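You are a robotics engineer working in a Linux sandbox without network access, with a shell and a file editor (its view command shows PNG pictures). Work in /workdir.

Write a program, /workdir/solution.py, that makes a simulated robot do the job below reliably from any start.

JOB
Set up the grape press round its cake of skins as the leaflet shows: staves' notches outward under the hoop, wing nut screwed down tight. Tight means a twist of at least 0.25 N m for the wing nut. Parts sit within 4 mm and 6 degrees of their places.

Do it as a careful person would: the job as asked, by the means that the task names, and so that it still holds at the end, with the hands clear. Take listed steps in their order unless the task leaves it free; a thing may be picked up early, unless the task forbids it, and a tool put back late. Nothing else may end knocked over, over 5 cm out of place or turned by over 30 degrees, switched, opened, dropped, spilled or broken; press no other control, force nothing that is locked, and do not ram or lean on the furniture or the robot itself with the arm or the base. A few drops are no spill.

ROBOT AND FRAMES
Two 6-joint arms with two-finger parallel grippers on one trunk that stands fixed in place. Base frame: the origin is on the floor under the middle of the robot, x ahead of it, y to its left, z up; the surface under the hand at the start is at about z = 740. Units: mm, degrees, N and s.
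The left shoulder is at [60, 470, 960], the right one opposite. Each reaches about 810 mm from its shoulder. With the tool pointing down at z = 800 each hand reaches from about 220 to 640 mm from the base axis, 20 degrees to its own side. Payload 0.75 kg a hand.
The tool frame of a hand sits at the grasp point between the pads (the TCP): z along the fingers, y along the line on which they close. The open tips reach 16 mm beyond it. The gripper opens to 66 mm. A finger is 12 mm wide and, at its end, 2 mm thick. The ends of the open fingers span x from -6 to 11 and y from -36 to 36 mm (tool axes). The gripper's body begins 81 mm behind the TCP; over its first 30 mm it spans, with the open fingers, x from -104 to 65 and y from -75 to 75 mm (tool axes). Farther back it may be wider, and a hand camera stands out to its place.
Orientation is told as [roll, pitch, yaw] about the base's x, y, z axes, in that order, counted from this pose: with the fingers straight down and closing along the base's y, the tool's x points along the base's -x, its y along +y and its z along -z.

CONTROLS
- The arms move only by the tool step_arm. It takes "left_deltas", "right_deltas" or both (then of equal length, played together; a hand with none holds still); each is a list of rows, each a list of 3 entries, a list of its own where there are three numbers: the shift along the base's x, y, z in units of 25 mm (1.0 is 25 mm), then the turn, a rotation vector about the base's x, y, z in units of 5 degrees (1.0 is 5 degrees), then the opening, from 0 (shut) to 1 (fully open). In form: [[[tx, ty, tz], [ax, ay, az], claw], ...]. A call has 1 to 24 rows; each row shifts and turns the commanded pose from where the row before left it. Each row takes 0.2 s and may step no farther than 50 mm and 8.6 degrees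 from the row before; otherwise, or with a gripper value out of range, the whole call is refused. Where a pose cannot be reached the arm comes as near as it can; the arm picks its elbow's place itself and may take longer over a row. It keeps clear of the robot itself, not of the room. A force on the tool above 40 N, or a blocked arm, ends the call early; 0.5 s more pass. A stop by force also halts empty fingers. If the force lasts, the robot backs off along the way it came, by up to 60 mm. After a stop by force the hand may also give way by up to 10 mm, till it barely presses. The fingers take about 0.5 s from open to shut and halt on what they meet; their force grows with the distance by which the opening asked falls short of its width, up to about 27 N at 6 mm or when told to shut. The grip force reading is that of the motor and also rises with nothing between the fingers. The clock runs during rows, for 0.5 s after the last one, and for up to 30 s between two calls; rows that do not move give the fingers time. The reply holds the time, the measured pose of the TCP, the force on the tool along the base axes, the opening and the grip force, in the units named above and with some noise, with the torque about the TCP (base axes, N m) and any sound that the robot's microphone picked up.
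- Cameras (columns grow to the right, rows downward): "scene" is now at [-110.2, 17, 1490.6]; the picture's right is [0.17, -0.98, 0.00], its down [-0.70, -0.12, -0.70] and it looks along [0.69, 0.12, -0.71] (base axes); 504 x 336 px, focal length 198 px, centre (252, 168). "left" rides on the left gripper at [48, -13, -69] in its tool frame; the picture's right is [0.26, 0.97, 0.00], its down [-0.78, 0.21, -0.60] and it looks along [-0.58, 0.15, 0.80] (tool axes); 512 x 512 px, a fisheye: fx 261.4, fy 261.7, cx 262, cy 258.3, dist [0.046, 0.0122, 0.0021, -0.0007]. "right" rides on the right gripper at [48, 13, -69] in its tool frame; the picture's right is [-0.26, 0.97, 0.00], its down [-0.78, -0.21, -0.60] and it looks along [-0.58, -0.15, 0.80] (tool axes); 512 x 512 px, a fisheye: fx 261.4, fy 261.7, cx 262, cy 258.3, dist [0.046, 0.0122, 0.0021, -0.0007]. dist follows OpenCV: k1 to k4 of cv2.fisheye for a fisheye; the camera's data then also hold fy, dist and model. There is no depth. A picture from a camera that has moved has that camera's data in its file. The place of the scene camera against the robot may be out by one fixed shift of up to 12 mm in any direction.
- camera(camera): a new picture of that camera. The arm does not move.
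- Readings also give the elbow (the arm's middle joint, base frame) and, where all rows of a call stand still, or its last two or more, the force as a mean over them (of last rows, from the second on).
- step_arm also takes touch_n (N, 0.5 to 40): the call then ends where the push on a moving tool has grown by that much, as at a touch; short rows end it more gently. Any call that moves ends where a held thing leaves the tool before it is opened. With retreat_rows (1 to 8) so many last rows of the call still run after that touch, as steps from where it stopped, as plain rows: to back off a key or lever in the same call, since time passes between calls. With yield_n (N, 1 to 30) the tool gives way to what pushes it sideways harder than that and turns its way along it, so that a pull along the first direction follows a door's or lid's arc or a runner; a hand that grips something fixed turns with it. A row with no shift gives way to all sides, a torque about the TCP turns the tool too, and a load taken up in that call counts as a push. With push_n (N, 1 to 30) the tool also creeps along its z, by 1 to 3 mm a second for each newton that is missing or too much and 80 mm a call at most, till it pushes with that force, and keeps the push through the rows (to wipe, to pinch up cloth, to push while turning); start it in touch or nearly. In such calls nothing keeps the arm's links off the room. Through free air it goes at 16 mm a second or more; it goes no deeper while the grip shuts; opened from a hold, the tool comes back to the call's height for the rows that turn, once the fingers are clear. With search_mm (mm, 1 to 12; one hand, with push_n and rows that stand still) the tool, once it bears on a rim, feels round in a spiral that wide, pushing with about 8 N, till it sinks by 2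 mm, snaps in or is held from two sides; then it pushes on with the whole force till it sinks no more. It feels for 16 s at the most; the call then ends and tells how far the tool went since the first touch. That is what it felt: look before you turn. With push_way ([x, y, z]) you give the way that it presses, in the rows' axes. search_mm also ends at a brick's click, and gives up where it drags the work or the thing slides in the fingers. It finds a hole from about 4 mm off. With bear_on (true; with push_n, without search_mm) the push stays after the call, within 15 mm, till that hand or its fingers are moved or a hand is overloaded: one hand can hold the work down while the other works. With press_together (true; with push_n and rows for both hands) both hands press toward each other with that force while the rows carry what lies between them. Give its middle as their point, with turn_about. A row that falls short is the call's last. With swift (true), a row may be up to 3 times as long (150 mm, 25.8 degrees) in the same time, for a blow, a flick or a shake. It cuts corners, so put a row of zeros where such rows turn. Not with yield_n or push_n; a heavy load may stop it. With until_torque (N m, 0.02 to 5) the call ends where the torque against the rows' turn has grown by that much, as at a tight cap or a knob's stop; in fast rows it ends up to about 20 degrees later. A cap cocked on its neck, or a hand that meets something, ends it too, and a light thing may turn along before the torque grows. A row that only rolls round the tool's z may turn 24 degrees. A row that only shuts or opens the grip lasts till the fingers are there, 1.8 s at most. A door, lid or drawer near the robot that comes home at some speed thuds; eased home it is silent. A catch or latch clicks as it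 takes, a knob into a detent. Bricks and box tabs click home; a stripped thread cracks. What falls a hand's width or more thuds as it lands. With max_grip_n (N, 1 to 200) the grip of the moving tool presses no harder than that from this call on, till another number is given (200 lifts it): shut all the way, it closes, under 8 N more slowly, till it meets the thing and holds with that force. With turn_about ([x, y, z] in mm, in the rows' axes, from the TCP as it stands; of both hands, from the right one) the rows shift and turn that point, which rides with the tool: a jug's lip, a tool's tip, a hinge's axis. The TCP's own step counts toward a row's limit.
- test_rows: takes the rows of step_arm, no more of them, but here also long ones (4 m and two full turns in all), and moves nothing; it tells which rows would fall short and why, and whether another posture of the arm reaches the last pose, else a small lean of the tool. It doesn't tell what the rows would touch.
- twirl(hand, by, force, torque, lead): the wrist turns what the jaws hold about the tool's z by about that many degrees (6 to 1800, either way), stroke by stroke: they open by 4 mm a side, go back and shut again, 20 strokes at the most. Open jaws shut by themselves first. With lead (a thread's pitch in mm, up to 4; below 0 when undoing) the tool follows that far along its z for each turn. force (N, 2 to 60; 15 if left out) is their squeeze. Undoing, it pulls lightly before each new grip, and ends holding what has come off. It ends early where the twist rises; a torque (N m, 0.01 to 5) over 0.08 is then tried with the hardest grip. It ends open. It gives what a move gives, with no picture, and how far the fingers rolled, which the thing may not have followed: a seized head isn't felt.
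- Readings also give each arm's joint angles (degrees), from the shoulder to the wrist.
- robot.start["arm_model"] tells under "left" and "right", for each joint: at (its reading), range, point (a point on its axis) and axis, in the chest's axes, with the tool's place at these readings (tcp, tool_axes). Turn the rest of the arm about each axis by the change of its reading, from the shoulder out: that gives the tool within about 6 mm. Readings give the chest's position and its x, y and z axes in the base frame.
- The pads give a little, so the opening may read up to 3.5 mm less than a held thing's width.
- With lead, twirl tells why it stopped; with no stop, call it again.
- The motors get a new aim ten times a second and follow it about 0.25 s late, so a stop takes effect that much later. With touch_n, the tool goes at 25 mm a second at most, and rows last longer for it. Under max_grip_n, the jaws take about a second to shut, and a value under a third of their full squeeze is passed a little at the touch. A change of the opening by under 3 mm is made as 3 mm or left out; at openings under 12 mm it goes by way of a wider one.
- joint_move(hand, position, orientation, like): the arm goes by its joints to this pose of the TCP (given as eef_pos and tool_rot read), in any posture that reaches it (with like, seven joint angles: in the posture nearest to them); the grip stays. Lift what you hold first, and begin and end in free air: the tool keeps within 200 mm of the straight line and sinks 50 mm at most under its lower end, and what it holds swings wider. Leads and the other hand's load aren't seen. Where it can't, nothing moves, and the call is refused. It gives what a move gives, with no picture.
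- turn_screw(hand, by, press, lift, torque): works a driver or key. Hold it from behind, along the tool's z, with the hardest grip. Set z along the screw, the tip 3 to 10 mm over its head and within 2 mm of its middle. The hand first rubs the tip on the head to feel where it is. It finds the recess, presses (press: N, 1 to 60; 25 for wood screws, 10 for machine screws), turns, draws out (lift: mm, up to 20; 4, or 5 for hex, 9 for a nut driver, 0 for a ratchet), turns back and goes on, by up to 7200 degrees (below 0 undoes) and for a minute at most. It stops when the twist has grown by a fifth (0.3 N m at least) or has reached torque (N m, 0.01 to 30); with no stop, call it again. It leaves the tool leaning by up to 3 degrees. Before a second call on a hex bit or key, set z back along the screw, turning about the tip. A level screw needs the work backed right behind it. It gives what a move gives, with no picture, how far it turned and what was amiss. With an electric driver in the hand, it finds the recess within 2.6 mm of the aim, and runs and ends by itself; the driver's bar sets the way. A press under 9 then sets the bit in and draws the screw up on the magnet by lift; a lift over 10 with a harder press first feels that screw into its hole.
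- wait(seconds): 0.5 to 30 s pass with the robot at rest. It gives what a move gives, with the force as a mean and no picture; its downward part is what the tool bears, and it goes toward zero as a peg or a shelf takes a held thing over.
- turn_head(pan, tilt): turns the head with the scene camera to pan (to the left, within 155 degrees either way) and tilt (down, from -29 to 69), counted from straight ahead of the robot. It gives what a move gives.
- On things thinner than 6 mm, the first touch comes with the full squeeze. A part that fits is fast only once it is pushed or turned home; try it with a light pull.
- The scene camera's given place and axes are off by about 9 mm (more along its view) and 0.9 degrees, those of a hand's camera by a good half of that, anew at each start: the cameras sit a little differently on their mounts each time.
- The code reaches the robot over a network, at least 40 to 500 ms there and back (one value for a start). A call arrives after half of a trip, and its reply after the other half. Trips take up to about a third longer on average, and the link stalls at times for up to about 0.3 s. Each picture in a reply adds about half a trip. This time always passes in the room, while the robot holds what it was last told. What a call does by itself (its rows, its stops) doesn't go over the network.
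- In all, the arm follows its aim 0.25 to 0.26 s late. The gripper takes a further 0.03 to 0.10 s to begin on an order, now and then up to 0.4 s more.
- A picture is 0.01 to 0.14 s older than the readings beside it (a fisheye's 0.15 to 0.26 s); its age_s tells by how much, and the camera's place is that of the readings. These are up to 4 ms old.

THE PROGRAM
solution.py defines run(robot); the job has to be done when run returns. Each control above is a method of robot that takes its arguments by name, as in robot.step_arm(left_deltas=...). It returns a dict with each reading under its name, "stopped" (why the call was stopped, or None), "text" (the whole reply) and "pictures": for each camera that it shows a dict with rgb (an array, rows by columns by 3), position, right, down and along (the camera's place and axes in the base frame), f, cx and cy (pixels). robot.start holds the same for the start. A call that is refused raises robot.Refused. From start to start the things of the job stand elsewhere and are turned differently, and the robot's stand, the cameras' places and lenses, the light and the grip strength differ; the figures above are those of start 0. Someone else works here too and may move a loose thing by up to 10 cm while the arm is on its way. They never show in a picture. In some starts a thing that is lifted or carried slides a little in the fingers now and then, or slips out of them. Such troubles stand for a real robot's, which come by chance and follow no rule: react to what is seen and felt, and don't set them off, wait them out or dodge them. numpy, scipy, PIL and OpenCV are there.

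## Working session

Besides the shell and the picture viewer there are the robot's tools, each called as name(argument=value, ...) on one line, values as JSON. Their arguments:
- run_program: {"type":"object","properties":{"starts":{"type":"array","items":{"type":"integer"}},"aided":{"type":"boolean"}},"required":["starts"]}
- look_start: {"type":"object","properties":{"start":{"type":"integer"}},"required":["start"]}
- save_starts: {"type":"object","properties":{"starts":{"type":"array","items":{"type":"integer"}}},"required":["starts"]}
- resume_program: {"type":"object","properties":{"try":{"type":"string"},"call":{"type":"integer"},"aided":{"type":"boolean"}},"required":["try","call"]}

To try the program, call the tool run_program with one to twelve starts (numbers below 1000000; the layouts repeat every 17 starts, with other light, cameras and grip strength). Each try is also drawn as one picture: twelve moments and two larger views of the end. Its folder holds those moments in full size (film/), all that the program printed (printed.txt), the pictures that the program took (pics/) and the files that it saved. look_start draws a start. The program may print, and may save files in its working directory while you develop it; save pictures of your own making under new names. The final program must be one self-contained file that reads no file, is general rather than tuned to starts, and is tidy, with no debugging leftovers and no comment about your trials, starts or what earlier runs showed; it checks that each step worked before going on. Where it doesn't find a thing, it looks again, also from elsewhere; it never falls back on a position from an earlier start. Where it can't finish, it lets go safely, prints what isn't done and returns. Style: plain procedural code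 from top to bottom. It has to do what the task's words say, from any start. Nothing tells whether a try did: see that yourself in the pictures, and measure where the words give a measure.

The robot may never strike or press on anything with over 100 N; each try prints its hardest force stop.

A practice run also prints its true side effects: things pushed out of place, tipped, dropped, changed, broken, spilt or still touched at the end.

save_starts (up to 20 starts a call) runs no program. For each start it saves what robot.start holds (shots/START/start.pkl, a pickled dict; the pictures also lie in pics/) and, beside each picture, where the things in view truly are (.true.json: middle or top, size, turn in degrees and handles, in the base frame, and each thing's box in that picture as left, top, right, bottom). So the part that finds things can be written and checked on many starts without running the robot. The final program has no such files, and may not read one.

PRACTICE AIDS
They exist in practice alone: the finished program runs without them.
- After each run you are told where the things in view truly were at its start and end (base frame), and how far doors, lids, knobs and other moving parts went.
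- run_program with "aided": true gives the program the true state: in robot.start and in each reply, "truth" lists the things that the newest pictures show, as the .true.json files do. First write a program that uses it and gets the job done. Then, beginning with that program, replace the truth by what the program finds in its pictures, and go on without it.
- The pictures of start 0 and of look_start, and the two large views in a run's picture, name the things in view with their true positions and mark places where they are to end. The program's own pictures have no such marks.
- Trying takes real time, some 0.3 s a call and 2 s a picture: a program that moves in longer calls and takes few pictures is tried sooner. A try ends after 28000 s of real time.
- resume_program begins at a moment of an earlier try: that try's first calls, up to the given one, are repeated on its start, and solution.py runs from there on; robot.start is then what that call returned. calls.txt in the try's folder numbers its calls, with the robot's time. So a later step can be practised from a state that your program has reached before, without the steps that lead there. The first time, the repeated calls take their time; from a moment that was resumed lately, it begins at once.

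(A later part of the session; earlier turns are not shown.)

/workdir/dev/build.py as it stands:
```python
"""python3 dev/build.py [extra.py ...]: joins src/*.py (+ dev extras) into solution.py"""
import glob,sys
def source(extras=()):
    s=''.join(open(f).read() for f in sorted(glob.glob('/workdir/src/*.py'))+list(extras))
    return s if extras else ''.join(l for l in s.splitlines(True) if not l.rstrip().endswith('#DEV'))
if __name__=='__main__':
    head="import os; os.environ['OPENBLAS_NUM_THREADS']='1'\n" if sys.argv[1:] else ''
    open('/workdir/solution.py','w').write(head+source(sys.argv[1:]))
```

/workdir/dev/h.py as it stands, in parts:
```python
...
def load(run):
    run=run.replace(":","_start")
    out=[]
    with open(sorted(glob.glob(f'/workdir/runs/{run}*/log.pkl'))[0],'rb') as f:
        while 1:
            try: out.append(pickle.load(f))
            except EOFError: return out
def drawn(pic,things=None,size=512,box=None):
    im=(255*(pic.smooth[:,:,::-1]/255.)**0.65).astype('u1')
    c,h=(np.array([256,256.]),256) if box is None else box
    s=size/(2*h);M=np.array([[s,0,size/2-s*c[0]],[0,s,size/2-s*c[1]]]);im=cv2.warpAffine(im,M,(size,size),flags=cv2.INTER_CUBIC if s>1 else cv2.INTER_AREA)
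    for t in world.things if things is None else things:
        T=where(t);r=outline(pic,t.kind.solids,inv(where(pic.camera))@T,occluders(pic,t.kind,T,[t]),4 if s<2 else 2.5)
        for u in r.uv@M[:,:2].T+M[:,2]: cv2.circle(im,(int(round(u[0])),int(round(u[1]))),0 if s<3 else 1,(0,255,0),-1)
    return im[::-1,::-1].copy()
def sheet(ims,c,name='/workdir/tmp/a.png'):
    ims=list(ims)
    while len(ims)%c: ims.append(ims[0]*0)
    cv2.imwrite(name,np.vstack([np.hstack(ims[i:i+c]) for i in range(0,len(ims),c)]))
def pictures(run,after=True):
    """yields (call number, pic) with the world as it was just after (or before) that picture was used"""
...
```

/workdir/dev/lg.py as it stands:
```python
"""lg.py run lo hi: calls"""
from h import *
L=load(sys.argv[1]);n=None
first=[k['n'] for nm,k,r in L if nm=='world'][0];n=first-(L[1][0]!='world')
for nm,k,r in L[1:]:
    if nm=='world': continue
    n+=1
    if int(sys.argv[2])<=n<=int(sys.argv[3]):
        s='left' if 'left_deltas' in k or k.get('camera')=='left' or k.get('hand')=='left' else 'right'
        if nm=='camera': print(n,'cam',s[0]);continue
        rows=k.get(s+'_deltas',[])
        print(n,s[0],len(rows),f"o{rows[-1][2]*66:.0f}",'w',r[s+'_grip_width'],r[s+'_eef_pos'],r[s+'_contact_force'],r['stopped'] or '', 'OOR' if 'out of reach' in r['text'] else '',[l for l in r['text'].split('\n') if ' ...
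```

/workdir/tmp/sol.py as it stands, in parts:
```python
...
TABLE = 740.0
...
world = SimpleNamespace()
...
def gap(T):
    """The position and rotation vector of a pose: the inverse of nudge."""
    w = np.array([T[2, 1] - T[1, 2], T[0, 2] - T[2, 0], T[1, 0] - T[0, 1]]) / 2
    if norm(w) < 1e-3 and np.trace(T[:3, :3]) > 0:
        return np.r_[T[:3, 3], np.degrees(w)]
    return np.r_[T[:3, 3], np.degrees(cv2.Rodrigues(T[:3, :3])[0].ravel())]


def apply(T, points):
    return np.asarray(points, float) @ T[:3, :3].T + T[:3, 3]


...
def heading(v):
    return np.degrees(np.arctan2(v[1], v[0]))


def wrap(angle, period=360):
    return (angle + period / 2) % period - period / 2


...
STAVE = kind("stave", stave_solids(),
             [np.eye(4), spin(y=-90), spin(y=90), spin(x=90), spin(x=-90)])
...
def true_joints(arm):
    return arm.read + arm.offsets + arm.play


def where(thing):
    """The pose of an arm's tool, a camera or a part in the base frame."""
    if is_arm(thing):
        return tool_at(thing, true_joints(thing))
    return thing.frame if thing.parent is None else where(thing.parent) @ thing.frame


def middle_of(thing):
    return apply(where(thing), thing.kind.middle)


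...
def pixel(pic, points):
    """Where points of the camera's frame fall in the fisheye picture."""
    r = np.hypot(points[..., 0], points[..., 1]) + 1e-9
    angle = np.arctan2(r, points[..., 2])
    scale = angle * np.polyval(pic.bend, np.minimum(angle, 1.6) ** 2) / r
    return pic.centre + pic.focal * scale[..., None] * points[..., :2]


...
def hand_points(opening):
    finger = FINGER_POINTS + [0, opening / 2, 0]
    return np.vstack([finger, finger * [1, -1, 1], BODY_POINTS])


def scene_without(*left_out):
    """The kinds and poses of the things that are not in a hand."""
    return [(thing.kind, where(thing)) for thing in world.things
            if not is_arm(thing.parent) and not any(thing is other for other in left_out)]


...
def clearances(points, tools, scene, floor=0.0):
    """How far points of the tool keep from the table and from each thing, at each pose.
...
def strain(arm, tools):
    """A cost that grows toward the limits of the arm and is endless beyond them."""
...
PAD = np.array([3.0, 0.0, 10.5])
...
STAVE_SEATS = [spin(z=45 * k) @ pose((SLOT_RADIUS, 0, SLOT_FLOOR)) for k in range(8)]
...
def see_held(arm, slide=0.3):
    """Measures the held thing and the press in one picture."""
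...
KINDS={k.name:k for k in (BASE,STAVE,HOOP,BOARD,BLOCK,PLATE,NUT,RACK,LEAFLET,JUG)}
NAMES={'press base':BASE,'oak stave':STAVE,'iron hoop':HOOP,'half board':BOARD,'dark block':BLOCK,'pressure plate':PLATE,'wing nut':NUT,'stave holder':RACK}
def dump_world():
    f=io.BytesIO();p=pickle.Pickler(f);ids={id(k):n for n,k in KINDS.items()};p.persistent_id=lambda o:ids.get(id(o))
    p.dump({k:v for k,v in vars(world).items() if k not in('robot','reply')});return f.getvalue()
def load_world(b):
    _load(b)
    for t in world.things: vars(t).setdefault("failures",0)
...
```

View /workdir/tmp/a.png

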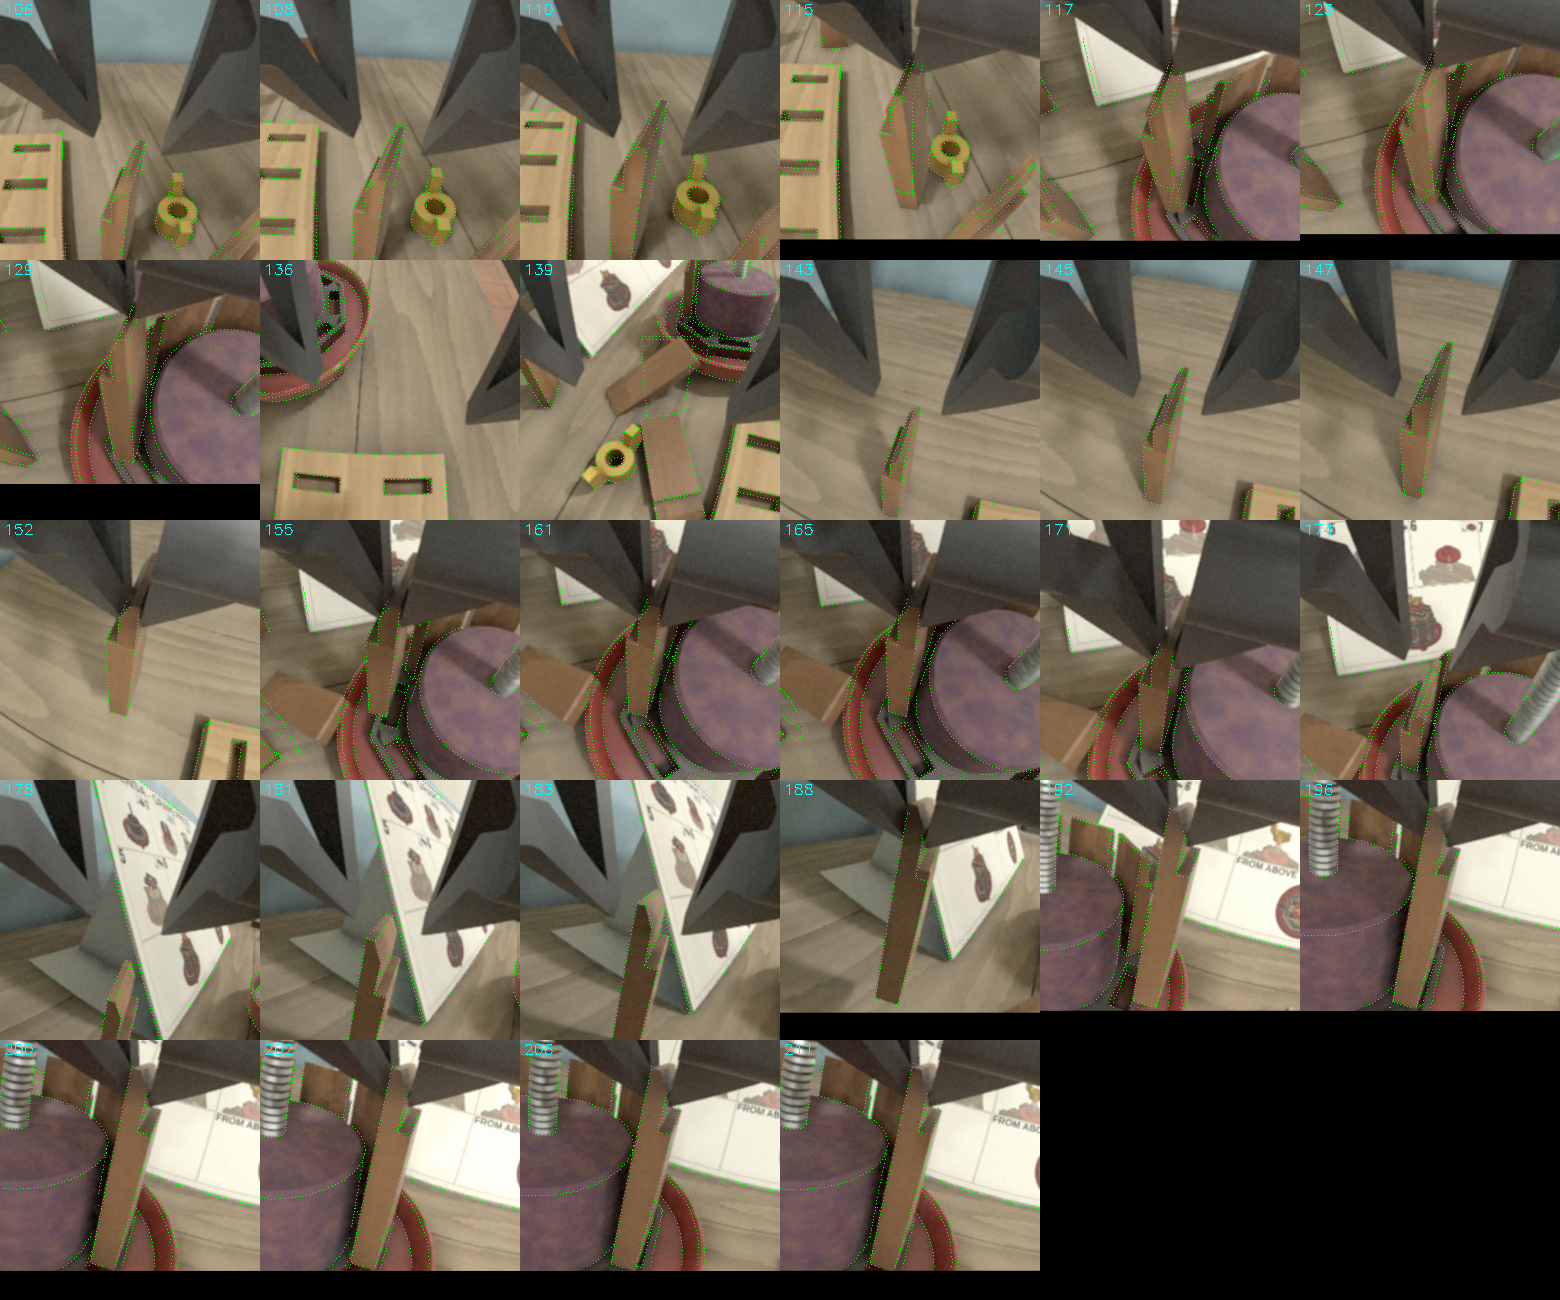

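```bash
cd /workdir/dev; sed -n '/^\[399 /,/^\[533 /p' ../runs/033_start38/out.txt | cut -c1-150;  sed -n '/^\[91 /,/^\[192 /p' ../runs/033_start40/out.txt | cut -c1-150; cat > ent.py <<'E'
"""ent.py run n...: held stave, true vs estimated in the press frame, and the hand's room"""
from h import *
ns=list(map(int,sys.argv[2:]))
for n,get in pictures(sys.argv[1]):
    if n in ns:
        pic=get();arm=pic.arm;h=arm.held;T=world.robot.truth
        b=[t for t in T if t['name']=='press base'][0];t=min([t for t in T if 'oak' in t['name']],key=lambda t:norm(middle_of(h)-t['centre']))
        seat=min(STAVE_SEATS,key=lambda s:norm((where(world.base)@s-where(h))[:2,3]));R=(where(world.base)@seat)[:3,:3]
        tr=R.T@(np.array(t['centre'])-[*b['centre'][:2],TABLE]);es=R.T@(middle_of(h)-where(world.base)[:3,3])
        sc=scene_without();c=clearances(hand_points(arm.width),where(arm)[None],sc)[:,0]
        print(n,arm.side,'seat',round(heading(R[:,0])),'true',tr,t['yaw'],t['tilt'],t['foot_top_z'],'est',es,gap(inv(where(world.base)@seat)@where(h)),'room',[(s[0].name[:5],round(x,1)) for s,x in zip(sc,c) if x<6],'q',true_joints(arm).round(),'strain',strain(arm,where(arm)[None]).round(1))
E
python3 ent.py 033:44 196 200 211 224 262; python3 lg.py 033:44 196 201
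```

```text
[399 991s]   pick True 6.0 [ 2.4  0.1  0.3  1.5 -1.6  1.8]
[412 1020s]   entry -1 1 [-1.5  4.1 14.2] [-0.1 -2.3 13.5] [ 0.3 -4.  12.9] [ 6.   7.6 -0.2] felt 8.6 True [-1.  -3.4 10.5]
[422 1043s]   entry -1 1 [-2.2  3.1 17.7] [-0.9 -3.6 16.3] [ 0.4 -6.  18.9] [5.2 6.5 3.8] felt 18.9 True [-0.9  4.1 16.7]
[430 1060s]   entry -1 0.6 [-1.2  0.9 19.1] [-0.5 -5.4 18.6] [ 0.5 -6.3 19.3] [4.3 5.7 3.4] felt 19.3 True [-0.7  7.8  9.1]
[443 1086s]   entry 1 1 [-1.  -6.4 10.9] [-1.   0.2 10.9] [-2.4  0.1 10.5] [-3.5 -4.4  2.8] felt 10.5 True [-1.2  5.5 10.1]
[466 1118s]   entry -1 0 [ 0.6 -3.1 13.1] [0.  0.3 6. ] felt 12.7 True [ 1.4 -6.2 12.4]
[478 1143s]   entry -1 1 [-0.7  4.7 12.1] [ 0.5 -3.  12.8] [ 1.6 -3.1 13.1] [ 3.7  5.1 -0.5] felt 12.5 True [ 1.1 -5.3 12.2]
[488 1166s]   entry -1 1 [-2.1  5.6 11.6] [-3.1 -2.9 10.3] [-1.1 -2.3 10.3] [ 4.2  4.1 -1.8] felt 10.0 True [-1.2  4.6  8. ]
[500 1189s]   entry -1 0.6 [-2.4  3.4 12.1] [-1.7 -2.3 12.3] [-0.3 -3.8 13.3] [4.  5.5 0.4] felt 12.7 True [-0.7  9.  11.4]
[512 1213s]   entry 1 1 [ 1.1 -6.5 12.7] [ 1.  -0.2 13.5] [ 2.5 -0.8 15.5] [-2.4 -3.5  5.7] felt 15.5 True [ 3.1  0.5 17.2]
[522 1227s]   entry -1 0 [ 0.2 -3.7 17.4] [-1.9 -2.5  8. ] felt 17.4 True [-1.7  0.6 17.7]
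[533 1255s]   before release [-0.7  0.6  2.3  0.   0.1  0.2] [-4.3 -2.3  2.3]
[91 272s]   pick True 5.9 [-0.1 -0.8  2.4  2.8  0.2  1. ]
[102 298s]   entry -1 1 [ 2.6  7.4 14.3] [ 1.9  3.2 14.5] [ 4.4 -0.1 15.8] [-2.3 -0.5 -2.7] felt 15.8 True [ 4.6 -0.  15.4]
[111 313s]   entry -1 1 [-0.8  7.4 12.8] [ 2.1  0.1 13.7] [ 1.8  0.7 14.9] [ 0.8  0.2 -1.5] felt 14.9 True [ 0.8  0.8 13.7]
[123 332s]   entry -1 0.6 [-1.5  8.5 12.6] [-1.3  3.1 12.8] [-0.9  2.5 13.4] [ 2.8  1.2 -1. ] felt 13.5 True [ 3.5  2.6 12.3]
[142 350s]   entry 1 0 [ 0.7  1.  12.1] [ 0.  -0.5  4.9] felt 12.1 True [ 3.9  2.9 11.2]
[155 372s]   entry -1 1 [-0.9  7.  10.2] [-1.  -0.8 10.5] [ 0.3 -1.1 11.2] [ 2.   0.5 -1.2] felt 11.1 True [ 2.7  1.  11.1]
[165 390s]   entry -1 1 [-1.   9.4 11.1] [-1.1  4.  11.5] [ 1.8  2.4 12.7] [7.3 4.3 1.9] felt 12.6 True [ 3.4  2.8 11.3]
[178 409s]   entry -1 0.6 [-0.5  8.5 11.3] [-0.9  2.  11.7] [ 0.7  1.3 12.5] [7.9 4.5 2.1] felt 12.3 True [ 4.1  2.2 11.9]
[190 421s]   entry 1 0 [ 2.4  0.2 11.8] [-0.7 -1.4  8.2] felt 11.7 True [ 4.8 -1.1 11.6]
[192 423s]   set down False [ 308. -240.]
196 left seat -80 true [63.4 -3.1 96. ] -82.0 5 [784.0, 889.0] est [61.6 -3.7 98. ] [-1.9 -7.  21.2 -3.8  2.5  0.4] room [] q [ 62.  58.  40. -48.  71.  81.] strain [1.9]
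200 left seat -80 true [64.6  4.1 93. ] -82.0 1 [782.0, 885.0] est [63.3  3.4 95.3] [ 1.9  2.9 18.3 -0.6  0.3  0.4] room [] q [ 62.  56.  48. -54.  65.  90.] strain [1.3]
211 left seat -80 true [64.6  4.1 93. ] -83.0 0 [782.0, 884.0] est [62.9  3.5 95.4] [ 1.8  3.6 18.4  0.1 -0.1 -0.4] room [] q [ 62.  54.  52. -56.  63.  92.] strain [1.]
224 left seat -80 true [63.5  3.2 93. ] -83.0 1 [782.0, 884.0] est [63.2  3.3 95.3] [ 2.3  4.4 18.3  1.3 -0.4  0.4] room [] q [ 62.  55.  51. -57.  64.  93.] strain [1.1]
262 left seat -80 true [64.   0.1 93. ] -84.0 0 [782.0, 884.0] est [63.3  0.4 95.4] [ 2.   1.  18.4  0.6  0.1 -0.1] room [] q [ 63.  54.  52. -56.  63.  91.] strain [1.]
196 cam l
197 l 24 o0 w 5.8 [485.3, -22.6, 886.5] [4.4, -9.4, 1.1]   
198 l 6 o0 w 5.8 [490.1, -24.1, 889.0] [-4.4, 4.4, 5.1]   
199 l 12 o0 w 5.8 [483.0, -20.4, 887.0] [3.4, -7.4, 3.9]   
200 cam l
201 l 4 o0 w 5.8 [483.2, -21.0, 891.8] [-0.3, 0.1, -3.3]   
```

```bash
cd /workdir; grep -l "search_mm" runs/*/solution.py dev/*.py 2>/dev/null | head; grep -l "push_n" runs/*/solution.py dev/*.py 2>/dev/null | head; ls dev; cat src/c_filter.py | sed -n 1,163p; sed -n 1,73p src/a_poses.py | grep -n "def \|^[A-Z]"
```

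```text
runs/019_start19/solution.py
runs/019_start19/solution.py
__pycache__
bl.py
bt.py
build.py
bundle.py
cal.py
cal0.py
camfit.py
dim.pkl
ed.py
ent.py
ev.py
fing.pkl
fing.py
fit.py
fr0.py
fr1.py
ft.py
full.py
g0.py
h.py
hv.py
j0.py
j1.py
k0.py
lf.py
lg.py
lib.py
m0.py
mont.py
pl.py
pv.py
rec.py
shapes.py
show.py
show2.py
sm.py
st.py
st2.py
sv.py
t1.py
t2.py
t3.py
t4.py
t5.py
t6.py
t_survey.py
ti.py
tn.py
tp.py
tr.py
v1.py
v2.py
v3.py
v4.py
vis.py


# ------------------------------------------------------------------ arm geometry

UPPER_ARM, FOREARM, HAND = np.array([59.6, 0, 300]), 300.0, 199.7
REACH = 597.0
JOINT_LOW = np.array([-120, -100, 15, -110, 10, -168])
JOINT_HIGH = np.array([120, 68, 160, 110, 119, 168])


def joint_frames(arm, q):
    """The frames of the six joints and of the tool at these joint angles."""
    steps = [((0, 0, 0), 2), ((0, 0, 0), 1), (UPPER_ARM, 1), ((0, 0, FOREARM), 2),
             ((0, 0, 0), 1), ((0, 0, 0), 2)]
    frames = [pose(arm.shoulder)]
    for (shift, axis), angle in zip(steps, q * arm.signs):
        frames.append(frames[-1] @ pose(shift, angle * np.eye(3)[axis]))
    return frames[1:] + [frames[-1] @ pose((0, 0, HAND))]


def tool_at(arm, q):
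    return joint_frames(arm, q)[-1]


def wrist_of(arm, T):
    return T[..., :3, 3] - HAND * T[..., :3, 2] - arm.shoulder


def joints_for(arm, T):
    """The joint angles, elbow up, for one tool pose or an array of them."""
    x, y, z = np.moveaxis(wrist_of(arm, T), -1, 0)
    upper, crook = norm(UPPER_ARM), np.arctan2(UPPER_ARM[0], UPPER_ARM[2])
    cosine = (x * x + y * y + z * z - upper ** 2 - FOREARM ** 2) / (2 * upper * FOREARM)
    bend = np.arccos(np.clip(cosine, -1, 1))
    swivel = np.arctan2(y, x)
    lift = np.arctan2(np.hypot(x, y), z) - crook - np.arctan2(
        FOREARM * np.sin(bend), upper + FOREARM * np.cos(bend))
    c, s = np.cos(swivel), np.sin(swivel)
    C, S = np.cos(lift + bend + crook), np.sin(lift + bend + crook)
    forearm = np.stack([np.stack(row, -1) for row in (
        (c * C, s * C, -S), (-s, c, 0 * c), (c * S, s * S, C))], -2)
    M = forearm @ T[..., :3, :3]
    return arm.signs * np.degrees(np.stack([
        swivel, lift, bend + crook, np.arctan2(M[..., 1, 2], M[..., 0, 2]),
        np.arccos(np.clip(M[..., 2, 2], -1, 1)), np.arctan2(M[..., 2, 1], -M[..., 2, 0])], -1))


def reachable(arm, T, reach=REACH):
    q = joints_for(arm, T) - arm.offsets
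    within = ((q > JOINT_LOW) & (q < JOINT_HIGH)).all(-1)
    return within & (norm(wrist_of(arm, T), axis=-1) < reach)


# ------------------------------------------------------------------ what is where

OFFSET_SPREAD = np.array([2.0, 2.0, 3.0, 3.5, 3.5, 3.0])
PLAY_SPREAD = np.array([0.15, 0.25, 0.3, 0.4, 0.4, 0.4])
MOUNT_SPREAD = np.array([3.5, 3.5, 5.0, 0.35, 0.35, 0.35])


def new_unknowns(spread):
    """Adds six unknowns to the filter and gives their place in it."""
    n = len(world.cov)
    world.cov = np.pad(world.cov, (0, 6))
    world.cov[n:, n:] = np.diag(np.square(spread))
    return slice(n, n + 6)


def new_thing(sort, frame, parent=None, spread=np.zeros(6)):
    return SimpleNamespace(at=new_unknowns(spread), kind=sort, frame=frame, parent=parent,
                           misses=0, sightings=0, visits=0, facing=0, failures=0)


def is_arm(thing):
    return hasattr(thing, "shoulder")


def true_joints(arm):
    return arm.read + arm.offsets + arm.play


def where(thing):
    """The pose of an arm's tool, a camera or a part in the base frame."""
    if is_arm(thing):
        return tool_at(thing, true_joints(thing))
    return thing.frame if thing.parent is None else where(thing.parent) @ thing.frame


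def middle_of(thing):
    return apply(where(thing), thing.kind.middle)


def adjoint(T):
    """Carries a small shift and turn from the frame T to the outer frame."""
    A = np.zeros((6, 6))
    A[:3, :3] = A[3:, 3:] = T[:3, :3]
    A[:3, 3:] = np.radians(np.cross(T[:3, 3], T[:3, :3].T).T)
    return A


def sway(thing):
    """How each unknown of the filter moves the thing, in the base frame."""
    G = np.zeros((6, len(world.cov)))
    if is_arm(thing):
        frames = joint_frames(thing, true_joints(thing))
        axes = [adjoint(F)[:, 3 + axis] for F, axis in zip(frames, (2, 1, 1, 2, 1, 2))]
        G[:, thing.at] = G[:, thing.play_at] = np.transpose(axes) * thing.signs
        return G
    G[:, thing.at] = adjoint(where(thing))
    return G if thing.parent is None else G + sway(thing.parent)


def sway_in_view(thing, camera):
    return adjoint(inv(where(thing))) @ (sway(thing) - sway(camera))


def upright_spread(sort, T, spread):
    """A covariance in the thing's frame from spreads along the base's axes."""
    A = adjoint(inv(T) @ pose(apply(T, sort.middle)))
    return A @ np.diag(np.square(spread)) @ A.T


def doubt_of(thing, spread):
    return upright_spread(thing.kind, where(thing), spread)


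def loosen(thing, spread):
    world.cov[thing.at, thing.at] += doubt_of(thing, spread)


def put(thing, T, parent, spread):
    """Forgets where the thing was: it is now at about T and goes with the parent."""
    thing.parent, thing.misses = parent, 0
    thing.frame = T if parent is None else inv(where(parent)) @ T
    world.cov[thing.at] = world.cov[:, thing.at] = 0
    loosen(thing, spread)


def absorb(thing, camera, fit, finest=0.14):
    """Updates the filter with the fit of a thing to a picture, trusting it no finer than given."""
    damping = inv(np.eye(6) + finest ** 2 * fit.weight)
    weight, pull = damping @ fit.weight, damping @ fit.pull
    G = sway_in_view(thing, camera)
    PG = world.cov @ G.T
    gain = PG @ inv(np.eye(6) + weight @ G @ PG)
    change = gain @ (weight @ gap(inv(where(thing)) @ where(camera) @ fit.view) + pull)
    world.cov -= gain @ weight @ PG.T
    world.cov = (world.cov + world.cov.T) / 2
    for arm in world.arms:
        arm.offsets = arm.offsets + change[arm.at]
        arm.play = arm.play + change[arm.play_at]
    for each in world.things + [arm.camera for arm in world.arms]:
        each.frame = each.frame @ nudge(change[each.at])


def fade_play(arm):
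    """The part of the joints' errors that goes with the posture fades as the arm moves."""
    keep = 0.97 * np.exp(-norm(arm.read - arm.read_at_picture) / 50)
    arm.read_at_picture = arm.read
    arm.play = keep * arm.play
    world.cov[arm.play_at] *= keep
    world.cov[:, arm.play_at] *= keep
    world.cov[arm.play_at, arm.play_at] += (1 - keep ** 2) * np.diag(PLAY_SPREAD ** 2)
3:The hand cameras find the parts by fitting their shapes to the pictures. One
4:Kalman filter keeps the parts' places together with the errors of the arms'
14:TABLE = 740.0
15:TABLE_AREA = (170, 950, -720, 720)
16:UP = np.array([0.0, 0.0, 1.0])
22:def pose(shift=(0, 0, 0), turn=(0, 0, 0)):
30:def spin(x=0.0, y=0.0, z=0.0):
34:def nudge(twist):
38:def gap(T):
46:def apply(T, points):
50:def moved(T, shift):
54:def raised(T, height):
58:def heading(v):
62:def wrap(angle, period=360):
66:def between(A, B, share):
71:def pointing(place, azimuth, lean=0.0, roll=0.0):
```

```bash
cd /workdir; for f in runs/032_*/out.txt runs/033_*/out.txt; do echo -n "${f:5:11}: "; awk '/entry/{n++; t=t substr($5,1,3) "," } /seated\?/{if(n){printf "%d ",n}; n=0;t=""} /set down|LOST/{if(n){printf "%dx ",n}; n=0}' $f; echo; done; grep -h -B1 "LOST\|SLID" runs/032_*/out.txt runs/033_*/out.txt | grep -v "^--" | paste - - | cut -c1-130
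```

```text
032_start17: 1 1 1 1 1 1 1 
032_start18: 1 1 1 1 1 1 1 1 
032_start20: 1 1 1 1 1 1 1 
032_start21: 1 1 1 2 
033_start34: 1 1 1 1 1 1 1 1 
033_start37: 1 1 1 1 1 1 1 1 
033_start38: 1 1 1 1 1 10x 1 1 1 
033_start39: 3 3 2 1 1 1 1 1 
033_start40: 8x 2 1 1 1 1 1 3 
033_start41: 1 1 1 1 1 8x 4 1 1 
033_start44: 1 1 1 10x 1 1 1 1 
033_start48: 4 1 1 1 1 1 1 1 
[261 588s]   pick True 37.0 [17.3 -0.2 30.1 -0.2  0.3 -1.9]	[262 592s]   LOST
[354 718s]   pick False 0.0 [-0.  -0.  -1.  -0.   0.1 -0. ]	[354 718s]   LOST
[690 1367s]   pick False 0.0 [ 0.7 -0.  -0.7 -0.  -0.   0. ]	[690 1367s]   LOST
[143 389s]   pick False 0.0 [-0.1  0.   0.  -0.   0.  -0. ]	[143 389s]   LOST
[167 452s]   set down False [323. -30.]	[167 452s]   LOST
[254 657s]   pick False 0.0 [ 0.3 -0.   0.6 -0.   0.   0. ]	[254 657s]   LOST
[399 731s] hoop right 4.8 lean 40.0 turn 180 cost 10.8  [ 377.5 -182.3  748.9]	[423 768s]   SLID
[613 1216s]   pick False 0.0 [ 0.6 -0.   0.1 -0.   0.  -0. ]	[613 1216s]   LOST
[115 296s]   pick True 2.7 [10.8 -2.8 -1.8  3.3 -9.7 -3.3]	[131 320s]   LOST
[596 1445s]   pick False 0.0 [ 0.4  0.  -0.5 -0.   0.1 -0. ]	[596 1445s]   LOST
```

```bash
cd /workdir/dev; python3 ent.py 033:38 408 412 422 430 443 466 488| cut -c1-200; python3 ent.py 033:40 98 102 111 123 142 165| cut -c1-200; grep -n entry ../runs/033_start41/out.txt | sed -n '6,17p' | cut -c1-150; grep -h -B3 -A3 search_mm ../runs/019_start19/solution.py | cut -c1-200; cat ../runs/019_start19/printed.txt | cut -c1-200 | head -20
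```

```text
412 right seat 124 true [60.8 -1.5 81.9] 125.0 3 [770.0, 874.0] est [60.3  0.7 87.3] [-1.  -3.4 10.5 -4.6  0.1 -1.8] room [] q [ 51.  41.  68. -10.  41.  21.] strain [0.]
422 right seat 124 true [60.2 -6.  88.9] 126.0 12 [775.0, 883.0] est [60.1 -2.6 93.2] [-0.9  4.1 16.7  7.5 -0.2 -1.3] room [] q [50. 44. 61. -5. 48. 15.] strain [0.2]
430 right seat 125 true [60.5 -3.9 89.9] 126.0 13 [776.0, 884.0] est [60.5 -0.7 85.4] [-0.7  7.8  9.1  9.6 -0.1  0.2] room [] q [50. 40. 70. -7. 37. 17.] strain [0.]
443 right seat 124 true [60.5 -3.7 90.9] 127.0 8 [778.0, 884.0] est [59.7  1.4 86.9] [-1.2  5.5 10.1  4.6 -0.3 -0.7] room [] q [ 51.  37.  79. -18.  24.  28.] strain [0.4]
466 right seat 124 true [63.6 -4.6 93.9] 129.0 6 [782.0, 887.0] est [62.3 -5.1 89.3] [ 1.4 -6.2 12.4 -1.2 -0.3  0.2] room [] q [ 52.  36.  81. -19.  23.  29.] strain [0.6]
488 right seat 124 true [60.3 -2.4 90.9] 127.0 7 [778.0, 884.0] est [59.7  0.7 84.8] [-1.2  4.6  8.   4.3 -0.2 -0.4] room [] q [ 52.  36.  82. -23.  21.  32.] strain [0.7]
98 right seat -1 true [67. -1. 98.] -2.0 6 [786.0, 891.0] est [62.   0.  97.5] [-3.2  5.1 20.9  5.7  4.5 -0.2] room [] q [ 31.  50.  47.  23.  72. 117.] strain [1.]
102 right seat -1 true [70.  -1.9 94. ] -2.0 2 [782.0, 885.0] est [65.  -0.5 92.4] [ 4.6 -0.  15.4  0.5 -1.  -0.3] room [] q [ 34.  49.  49.  15.  68. 121.] strain [0.8]
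111 right seat -1 true [67.  -0.9 94. ] -1.0 2 [782.0, 885.0] est [61.7  0.6 90.7] [ 0.8  0.8 13.7  0.3 -0.3 -0.1] room [] q [ 34.  49.  48.  15.  70. 121.] strain [0.9]
123 right seat -1 true [67.9  1.1 93. ] -1.0 0 [782.0, 884.0] est [64.3  2.2 89.3] [ 3.5  2.6 12.3  0.5 -0.5 -0.1] room [] q [ 34.  49.  48.  16.  69. 120.] strain [0.9]
142 right seat -1 true [68.9  1.  93. ] -2.0 0 [782.0, 884.0] est [64.8  2.2 88.2] [ 3.9  2.9 11.2  0.8 -0.3 -0.4] room [] q [ 33.  49.  49.  17.  68. 120.] strain [0.9]
165 right seat -1 true [68.9  1.1 93.1] -1.0 1 [782.0, 884.0] est [64.4  2.5 88.3] [ 3.4  2.8 11.3  0.3 -0.3 -0.3] room [] q [ 33.  49.  48.  17.  69. 120.] strain [1.]
37:[279 594s]   entry -1 1 [ 1.4  6.4 12.4] [ 0.3 -1.  12.8] [ 1.3 -0.1 15.2] [-3.9  8.6  1.2] felt 15.2 True [ 1.4 -1.6 16.3]
38:[289 613s]   entry -1 1 [-1.7  7.4 12.3] [-2.2  1.1 12.4] [-0.9  1.5 17.1] [-4.4  7.3  1.9] felt 17.1 True [-0.4  1.5 16.4]
39:[298 628s]   entry -1 0.6 [-0.7  8.4 13.3] [-1.8  0.4 13.4] [-0.2  2.5 16. ] [-3.5  7.4  2.4] felt 16.0 True [ 0.2  2.  16.3]
40:[305 636s]   entry 1 0 [ 0.4  1.1 16.6] [-2.1  5.1  4.7] felt 16.6 True [ 0.5  0.9 15.8]
41:[315 655s]   entry -1 1 [-1.5  7.2 10.8] [-2.1 -0.6 11.1] [ 0.5  1.3 16. ] [-4.9  9.4  3.1] felt 16.0 True [ 0.  -1.  16.2]
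42:[325 673s]   entry -1 1 [-2.1  5.3 11.2] [-2.5 -0.2 11.5] [-0.4  0.1 15.5] [-4.9  8.   4.1] felt 15.5 True [-0.1 -1.6 16.2]
43:[334 689s]   entry -1 0.6 [-1.3  6.6 14.2] [-2.  -1.5 13.1] [-1.2  1.  16.8] [-4.4  8.1  3.5] felt 16.8 True [-1.4 -1.4 16.4]
44:[351 706s]   entry 1 0 [ 0.9  2.4 15.7] [-2.6  3.1  5.2] felt 15.7 True [ 0.8  2.3 16.6]
49:[393 781s]   entry 1 1 [-2.2 -7.2 13.5] [-1.8  1.5 11.5] [-2.2  6.4 14.9] [-3.6 -6.3  7.2] felt 14.9 True [-1.9 -3.5 15.2]
50:[402 798s]   entry 1 1 [-1.6 -6.2 13.4] [-1.5 -1.9 13.3] [-1.8  6.1 16.4] [-5.2 -6.8  9. ] felt 16.4 True [-2.1  0.7 15.9]
51:[411 814s]   entry 1 0.6 [-2.2 -6.2 15.4] [-1.3 -1.9 14.5] [-1.9  4.8 16.4] [-3.8 -6.6  7.8] felt 16.4 True [-1.1 -2.8 17.1]
52:[421 833s]   entry -1 1 [-1.9  5.  10.2] [-1.1  4.6 10.5] [-1.1  2.4 10.7] [-1.1 -3.  -3.6] felt 2.0 True [-0.2  2.   2.1]
    for dx,dy in [(0,0),(1.5,0),(-1.5,0),(0,1.5),(0,-1.5),(1.5,1.5),(-1.5,-1.5),(-1,2)]:
        seat=seat0@pose((dx,dy,0))
        ok=align(arm,raised(seat,19),0.9);e0=error_from(arm,seat0)[:3];t0=world.robot.t
        r=send(arm,row_to(arm,arm.command)*3,push_n=4,search_mm=4,push_way=[0,0,-1]);tx=world.robot.last['text'];f=force(arm);e1=error_from(arm,seat0)[:3]
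        ok2=see_held(arm,3);say(e0,'->',e1,error_from(arm,seat0),f,gap(inv(g0)@arm.held.frame)[3:],round(world.robot.t-t0,1),r,[l for l in tx.split('\n') if ':' not in l or len(l)>90])
        arm.command,arm.adrift=tool_at(arm,arm.read-arm.lag),True
        glide(arm,raised(where(arm),24-error_from(arm,seat0)[2]),3);see_held(arm,3)
[123 238s] [-0.6  0.1 19.4] -> [-0.8 -6.7  1.9] [ 1.1 -3.4  2.  -0.5 -3.3 -0.6] [-2.9  3.8  4.9] [ 1.8 -1.4 -0.7] 15.3 stopped in row 3 (left hand): it sank and bears again, or is held from two sides;
[133 262s] [ 1.9 -0.3 19.2] -> [-0.1 -5.6 14.5] [ 0.5 -8.1 14.2 -3.4  0.1  2. ] [ 3.  -2.5  3.7] [1.5 0.1 0.8] 18.5 None []
[159 287s] [-0.8 -0.1 18.7] -> [-0.1 -1.2  1. ] [-0.2 -0.4 -0.1 -0.8  0.   0.4] [0.4 0.  1.1] [-2.6 -0.1  0.1] 5.7 stopped in row 3 (left hand): it sank and bears again, or is held from two sides; the
[166 311s] [ 0.4  1.3 19.4] -> [-1.6  2.   1.4] [-0.2  0.5  0.8 -2.4 -1.2  0.2] [-2.3  2.9  4.9] [-4.6 -0.8  0.4] 19.0 None []
[174 335s] [-0.6 -1.3 20.4] -> [-1.3 -1.  14.8] [-0.3 -3.3 15.3 -1.7 -0.9  0.9] [2.4 0.4 5.9] [-8.8 -0.7  1. ] 17.8 None []
[186 361s] [ 1.   2.1 18.7] -> [ 0.2 -6.2 15.8] [ 2.1 -8.  16.7 -3.6 -1.3  1.1] [ 4.2 -1.5  3.8] [-13.4  -1.4   0.6] 18.6 None []
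[205 386s] [-1.9 -1.1 18.5] -> [  5.2 -10.   16.9] [  4.5 -10.7  16.8  -0.6   0.7  -0.8] [-4.3  5.2  6.1] [-13.7   0.2   0. ] 10.8 None []
[231 423s] [-1.2  2.7 18.3] -> [ -1.9 -12.7  16.7] [-0.5 -9.9 17.1 -0.7 -0.8  1.6] [ 4.4 -0.8  6.9] [-14.8  -1.    0.3] 18.5 None []
```

```bash
cd /workdir/dev; cat > pn.py <<'E'
"""pn.py half cols size run:start,n,n ...: chosen pictures with the estimates"""
from h import *
a=sys.argv;z,c,size=map(int,a[1:4]);ims=[]
for spec in a[4:]:
    run,*ns=spec.split(',')
    for n,get in pictures(run):
        if str(n) in ns:
            pic=get();h=pic.arm.held
            im=drawn(pic,None,size,None if z==256 else (pixel(pic,apply(inv(where(pic.camera)),apply(where(h),(0,0,30)) if h and h.kind is STAVE else middle_of(h) if h else apply(where(pic.arm),PAD))),z));cv2.putText(im,f'{run} {n}',(3,14),0,.5,(255,255,0));ims.append(im)
sheet(ims,min(c,len(ims)))
E
python3 pn.py 110 3 500 033:40,98,102,142 033:38,412,443,466
```

```text
(no output)
```

View /workdir/tmp/a.png

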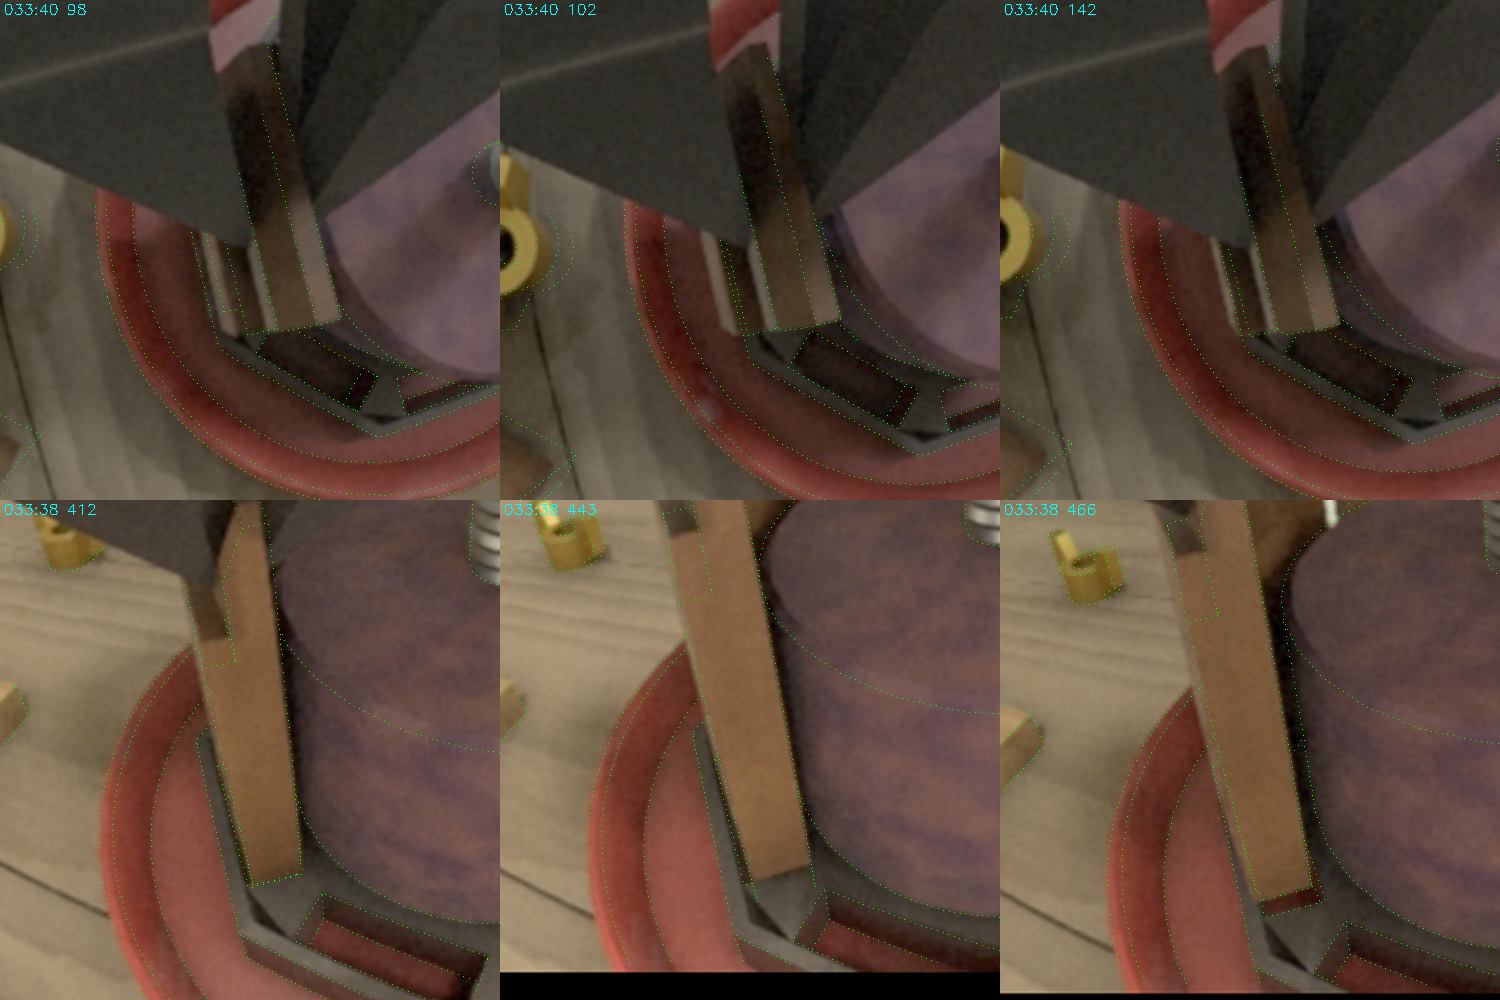

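```bash
cd /workdir/dev; cat ed.py; cat > hb.py <<'E'
"""hb.py tag kind run...: replays the held episodes and measures the error against the truth, in the press frame"""
from h import *
tag,kn=sys.argv[1:3];K=KINDS[{'board':'half board','plate':'pressure plate','nut':'wing nut'}.get(kn,kn)];out=[]
sol.say=lambda *a:None
for run in sys.argv[3:]:
    L=load(run);live=None
    for i,(name,k,r) in enumerate(L):
        if name!='camera' or L[i-1][0]!='world' or not L[i-1][2]: continue
        n=L[i-1][1]['n']+1;side=int(k['camera']=='right');mine=dump_world() if live else None
        load_world(L[i-1][2]);arm=world.arms[side]
        if arm.held is None or arm.held.kind is not K or arm.width<2.5: live=None;continue
        first=not live
        if live:
            rd,w=arm.read,arm.width;load_world(mine);arm=world.arms[side];arm.read,arm.width=rd,w
        else: live=n
        world.robot=SimpleNamespace(camera=lambda camera:r,truth=r['truth'],n=n,last=r);t0=time.time()
        ok=see_held(arm,*eval(os.environ.get('A','(0.5,)')));h=arm.held;T=r['truth'];b=[t for t in T if t['name']=='press base'];c=[t for t in T if NAMES.get(t['name']) is K]
        if not b or not c or norm((middle_of(h)-where(world.base)[:3,3])[:2])>85: continue
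        t=min(c,key=lambda t:norm(middle_of(h)-t['centre']))
        e=middle_of(h)-where(world.base)[:3,3]-(np.array(t['centre'])-[*b[0]['centre'][:2],TABLE])
        lens=(inv(h.frame)@arm.camera.frame)[:3,3]
        out.append((run,live,n,ok,where(h)[:3,:3].T@e,wrap(heading(where(h)[:3,0])-heading(where(world.base)[:3,0])-t['yaw']+b[0]['yaw'],45),lens,time.time()-t0))
pickle.dump(out,open(f'/workdir/tmp/hb_{tag}.pkl','wb'))
E
cat > hs.py <<'E'
import pickle,sys,numpy as np,glob
np.set_printoptions(precision=1,suppress=True,linewidth=170)
o=[x for f in sorted(glob.glob(f'/workdir/tmp/hb_{sys.argv[1]}*.pkl')) for x in pickle.load(open(f,'rb'))]
eps={}
for x in o: eps.setdefault(x[:2],[]).append(x)
E=np.array([[*np.mean([x[4] for x in v[:3]],0),np.mean([x[5] for x in v[:3]])] for v in eps.values()]);A=np.array([[*x[4],x[5]] for x in o])
print(len(eps),'episodes',len(o),'pics; mean',E.mean(0),'sd',E.std(0),'| all rms',np.sqrt((A**2).mean(0)),'>3mm',(np.linalg.norm(A[:,:3],axis=1)>3).sum(),'unseen',sum(not x[3] for x in o),'time',round(np.mean([x[7] for x in o]),2))
if len(sys.argv)>2:
    for k,v in eps.items():
        e=np.array([x[4] for x in v]);w=np.linalg.norm(e,axis=1)
        if w.max()>float(sys.argv[2]): print(k,len(v),'lens',v[0][6].round(),'first',e[0],'worst',v[w.argmax()][2],e[w.argmax()],round(v[w.argmax()][5],1))
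E
(python3 hb.py a1 stave 033:34 033:37 033:38 033:39 032:17 032:20 & python3 hb.py a2 stave 033:40 033:41 033:44 033:48 032:18; wait) 2>&1 | tail -5; python3 hs.py a 2.6
```

```text
def sub(f,a,b):
    f='/workdir/src/'+[x for x in __import__('os').listdir('/workdir/src') if x.startswith(f)][0]
    s=open(f).read(); assert s.count(a)==1,(f,s.count(a),a); open(f,'w').write(s.replace(a,b))
def redo(f,name,new):
    """replaces the function of this name"""
    import re
    f='/workdir/src/'+[x for x in __import__('os').listdir('/workdir/src') if x.startswith(f)][0]
    s=open(f).read(); m=re.search(r'^def '+name+r'\(.*?(?=\n\n\n|\n\Z)',s,re.S|re.M); assert m,name
    open(f,'w').write(s[:m.start()]+new.strip('\n')+s[m.end():] if new else s[:m.start()].rstrip('\n')+s[m.end():])
89 episodes 438 pics; mean [ 0.  -0.2  1.2  0.2] sd [0.6 1.1 1.4 0.8] | all rms [1.4 1.6 2.3 1.2] >3mm 115 unseen 0 time 0.28
('033:34', 166) 3 lens [-18. -94. 141.] first [ 0. -2.  1.] worst 176 [-0.6 -2.3  1.4] -0.2
('033:34', 229) 3 lens [  4. -80. 119.] first [ 0.7 -1.8  0.8] worst 241 [ 0.3 -2.7  1.2] 0.5
('033:34', 261) 3 lens [ 14. 101. 128.] first [ 0.6 -0.8  2.3] worst 272 [0.8 1.6 2. ] -0.3
('033:37', 76) 3 lens [-19. -87. 133.] first [-0.1 -1.4  2.8] worst 78 [-0.1 -1.4  2.8] 0.1
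('033:38', 85) 3 lens [-12. -95. 109.] first [ 1.2 -0.1  0.1] worst 99 [ 0.3 -2.3  1.2] -0.8
('033:38', 399) 38 lens [  8.  90. 144.] first [-0.1  0.3  0.3] worst 417 [-1.   6.2  7.5] -3.4
('033:39', 95) 10 lens [-17.  91. 149.] first [-0.6  1.5  1.6] worst 121 [-0.6  2.5  2.8] 1.6
('033:39', 218) 3 lens [ 13.  15. 194.] first [-1.5 -0.4 -3.2] worst 221 [-1.5 -0.4 -3.2] 0.1
('032:17', 80) 3 lens [  7.  12. 182.] first [-1.4 -2.1  0.1] worst 85 [-1.5 -2.5  2.1] 0.8
('032:17', 143) 3 lens [-18. -85. 140.] first [-0.6 -1.5  0.7] worst 147 [-0.1 -2.5  1.7] 0.1
('032:17', 222) 3 lens [  6. -89. 107.] first [ 0.7 -2.1  0.4] worst 227 [ 0.1 -2.7  0.8] 0.0
('032:17', 254) 3 lens [ 13.  92. 125.] first [0.3 0.6 3.6] worst 257 [0.3 0.6 3.6] -0.0
('032:17', 301) 3 lens [  6. -88. 120.] first [ 0.1 -1.4  0.7] worst 314 [ 1.1 -2.3 -0.6] 1.1
('032:20', 87) 3 lens [-16. -81. 139.] first [ 0.6 -0.7  2.5] worst 89 [ 0.6 -0.7  2.5] -0.4
('033:40', 91) 32 lens [  7.  16. 180.] first [-3.4  2.2 -4.6] worst 149 [-5.6  2.8 -5.4] -0.9
('033:40', 664) 9 lens [-15. -81. 120.] first [1.  1.3 2.1] worst 667 [1.  1.3 2.1] -0.2
('033:41', 129) 3 lens [-15. -81. 138.] first [-0.6 -0.1  2.9] worst 132 [-0.6 -0.1  2.9] -0.3
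('033:41', 159) 3 lens [-14.  74. 120.] first [0.5 1.8 2.6] worst 162 [0.5 1.8 2.6] 0.4
('033:41', 239) 3 lens [  9.  91. 109.] first [0.4 1.6 1.2] worst 243 [0.3 1.8 2.7] 0.5
('033:41', 268) 28 lens [  5. -69. 118.] first [ 0.6 -3.9 -2.6] worst 274 [ 0.8 -5.  -3.8] 1.9
('033:41', 381) 13 lens [ 10. -32. 173.] first [-2.4  3.1 -2. ] worst 383 [-2.4  3.1 -2. ] 0.4
('033:44', 51) 3 lens [-16.  80. 135.] first [-0.3  0.7  2.4] worst 57 [-0.2  2.1  2.2] 2.5
('033:44', 115) 3 lens [-16.  53. 162.] first [ 2.8 -3.  11.1] worst 117 [ 2.8 -3.  11.1] -0.7
('033:44', 188) 35 lens [  8. -95. 114.] first [-1.6  0.1  1.9] worst 260 [ 0.7 -0.7  3.2] 0.3
('033:44', 342) 3 lens [-17. -80. 137.] first [ 0.6 -0.4  0.9] worst 346 [ 0.5 -1.4  2.4] 0.1
('033:48', 53) 13 lens [-19. -95. 111.] first [ 0.1 -1.3  1.8] worst 62 [ 0.1 -1.7  2.3] -1.0
('033:48', 123) 3 lens [-20. -83. 141.] first [ 0.2 -1.6  0.9] worst 127 [-0.1 -2.2  2.6] -0.7
('033:48', 151) 3 lens [-18.  98. 128.] first [ 0.5 -0.8  2.6] worst 154 [ 0.5 -0.8  2.6] 0.0
('033:48', 216) 3 lens [-18.  94. 112.] first [ 1.  -1.6  1.1] worst 220 [ 0.5 -1.8  2.1] 0.0
('033:48', 243) 3 lens [ 11. -98. 130.] first [-0.8 -2.   0.1] worst 248 [-0.3 -1.3  3.8] 1.2
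('033:48', 299) 3 lens [ 15.  84. 139.] first [ 0.  -1.3  2.8] worst 305 [ 0.4 -0.6  3.1] -0.6
('033:48', 331) 3 lens [ 11. -79. 151.] first [ 0.6 -3.4  4.2] worst 334 [ 0.6 -3.4  4.2] -0.1
('032:18', 108) 3 lens [-16. -87. 134.] first [-0.  -0.8  1.2] worst 114 [ 0.6 -0.9  2.6] -0.4
```

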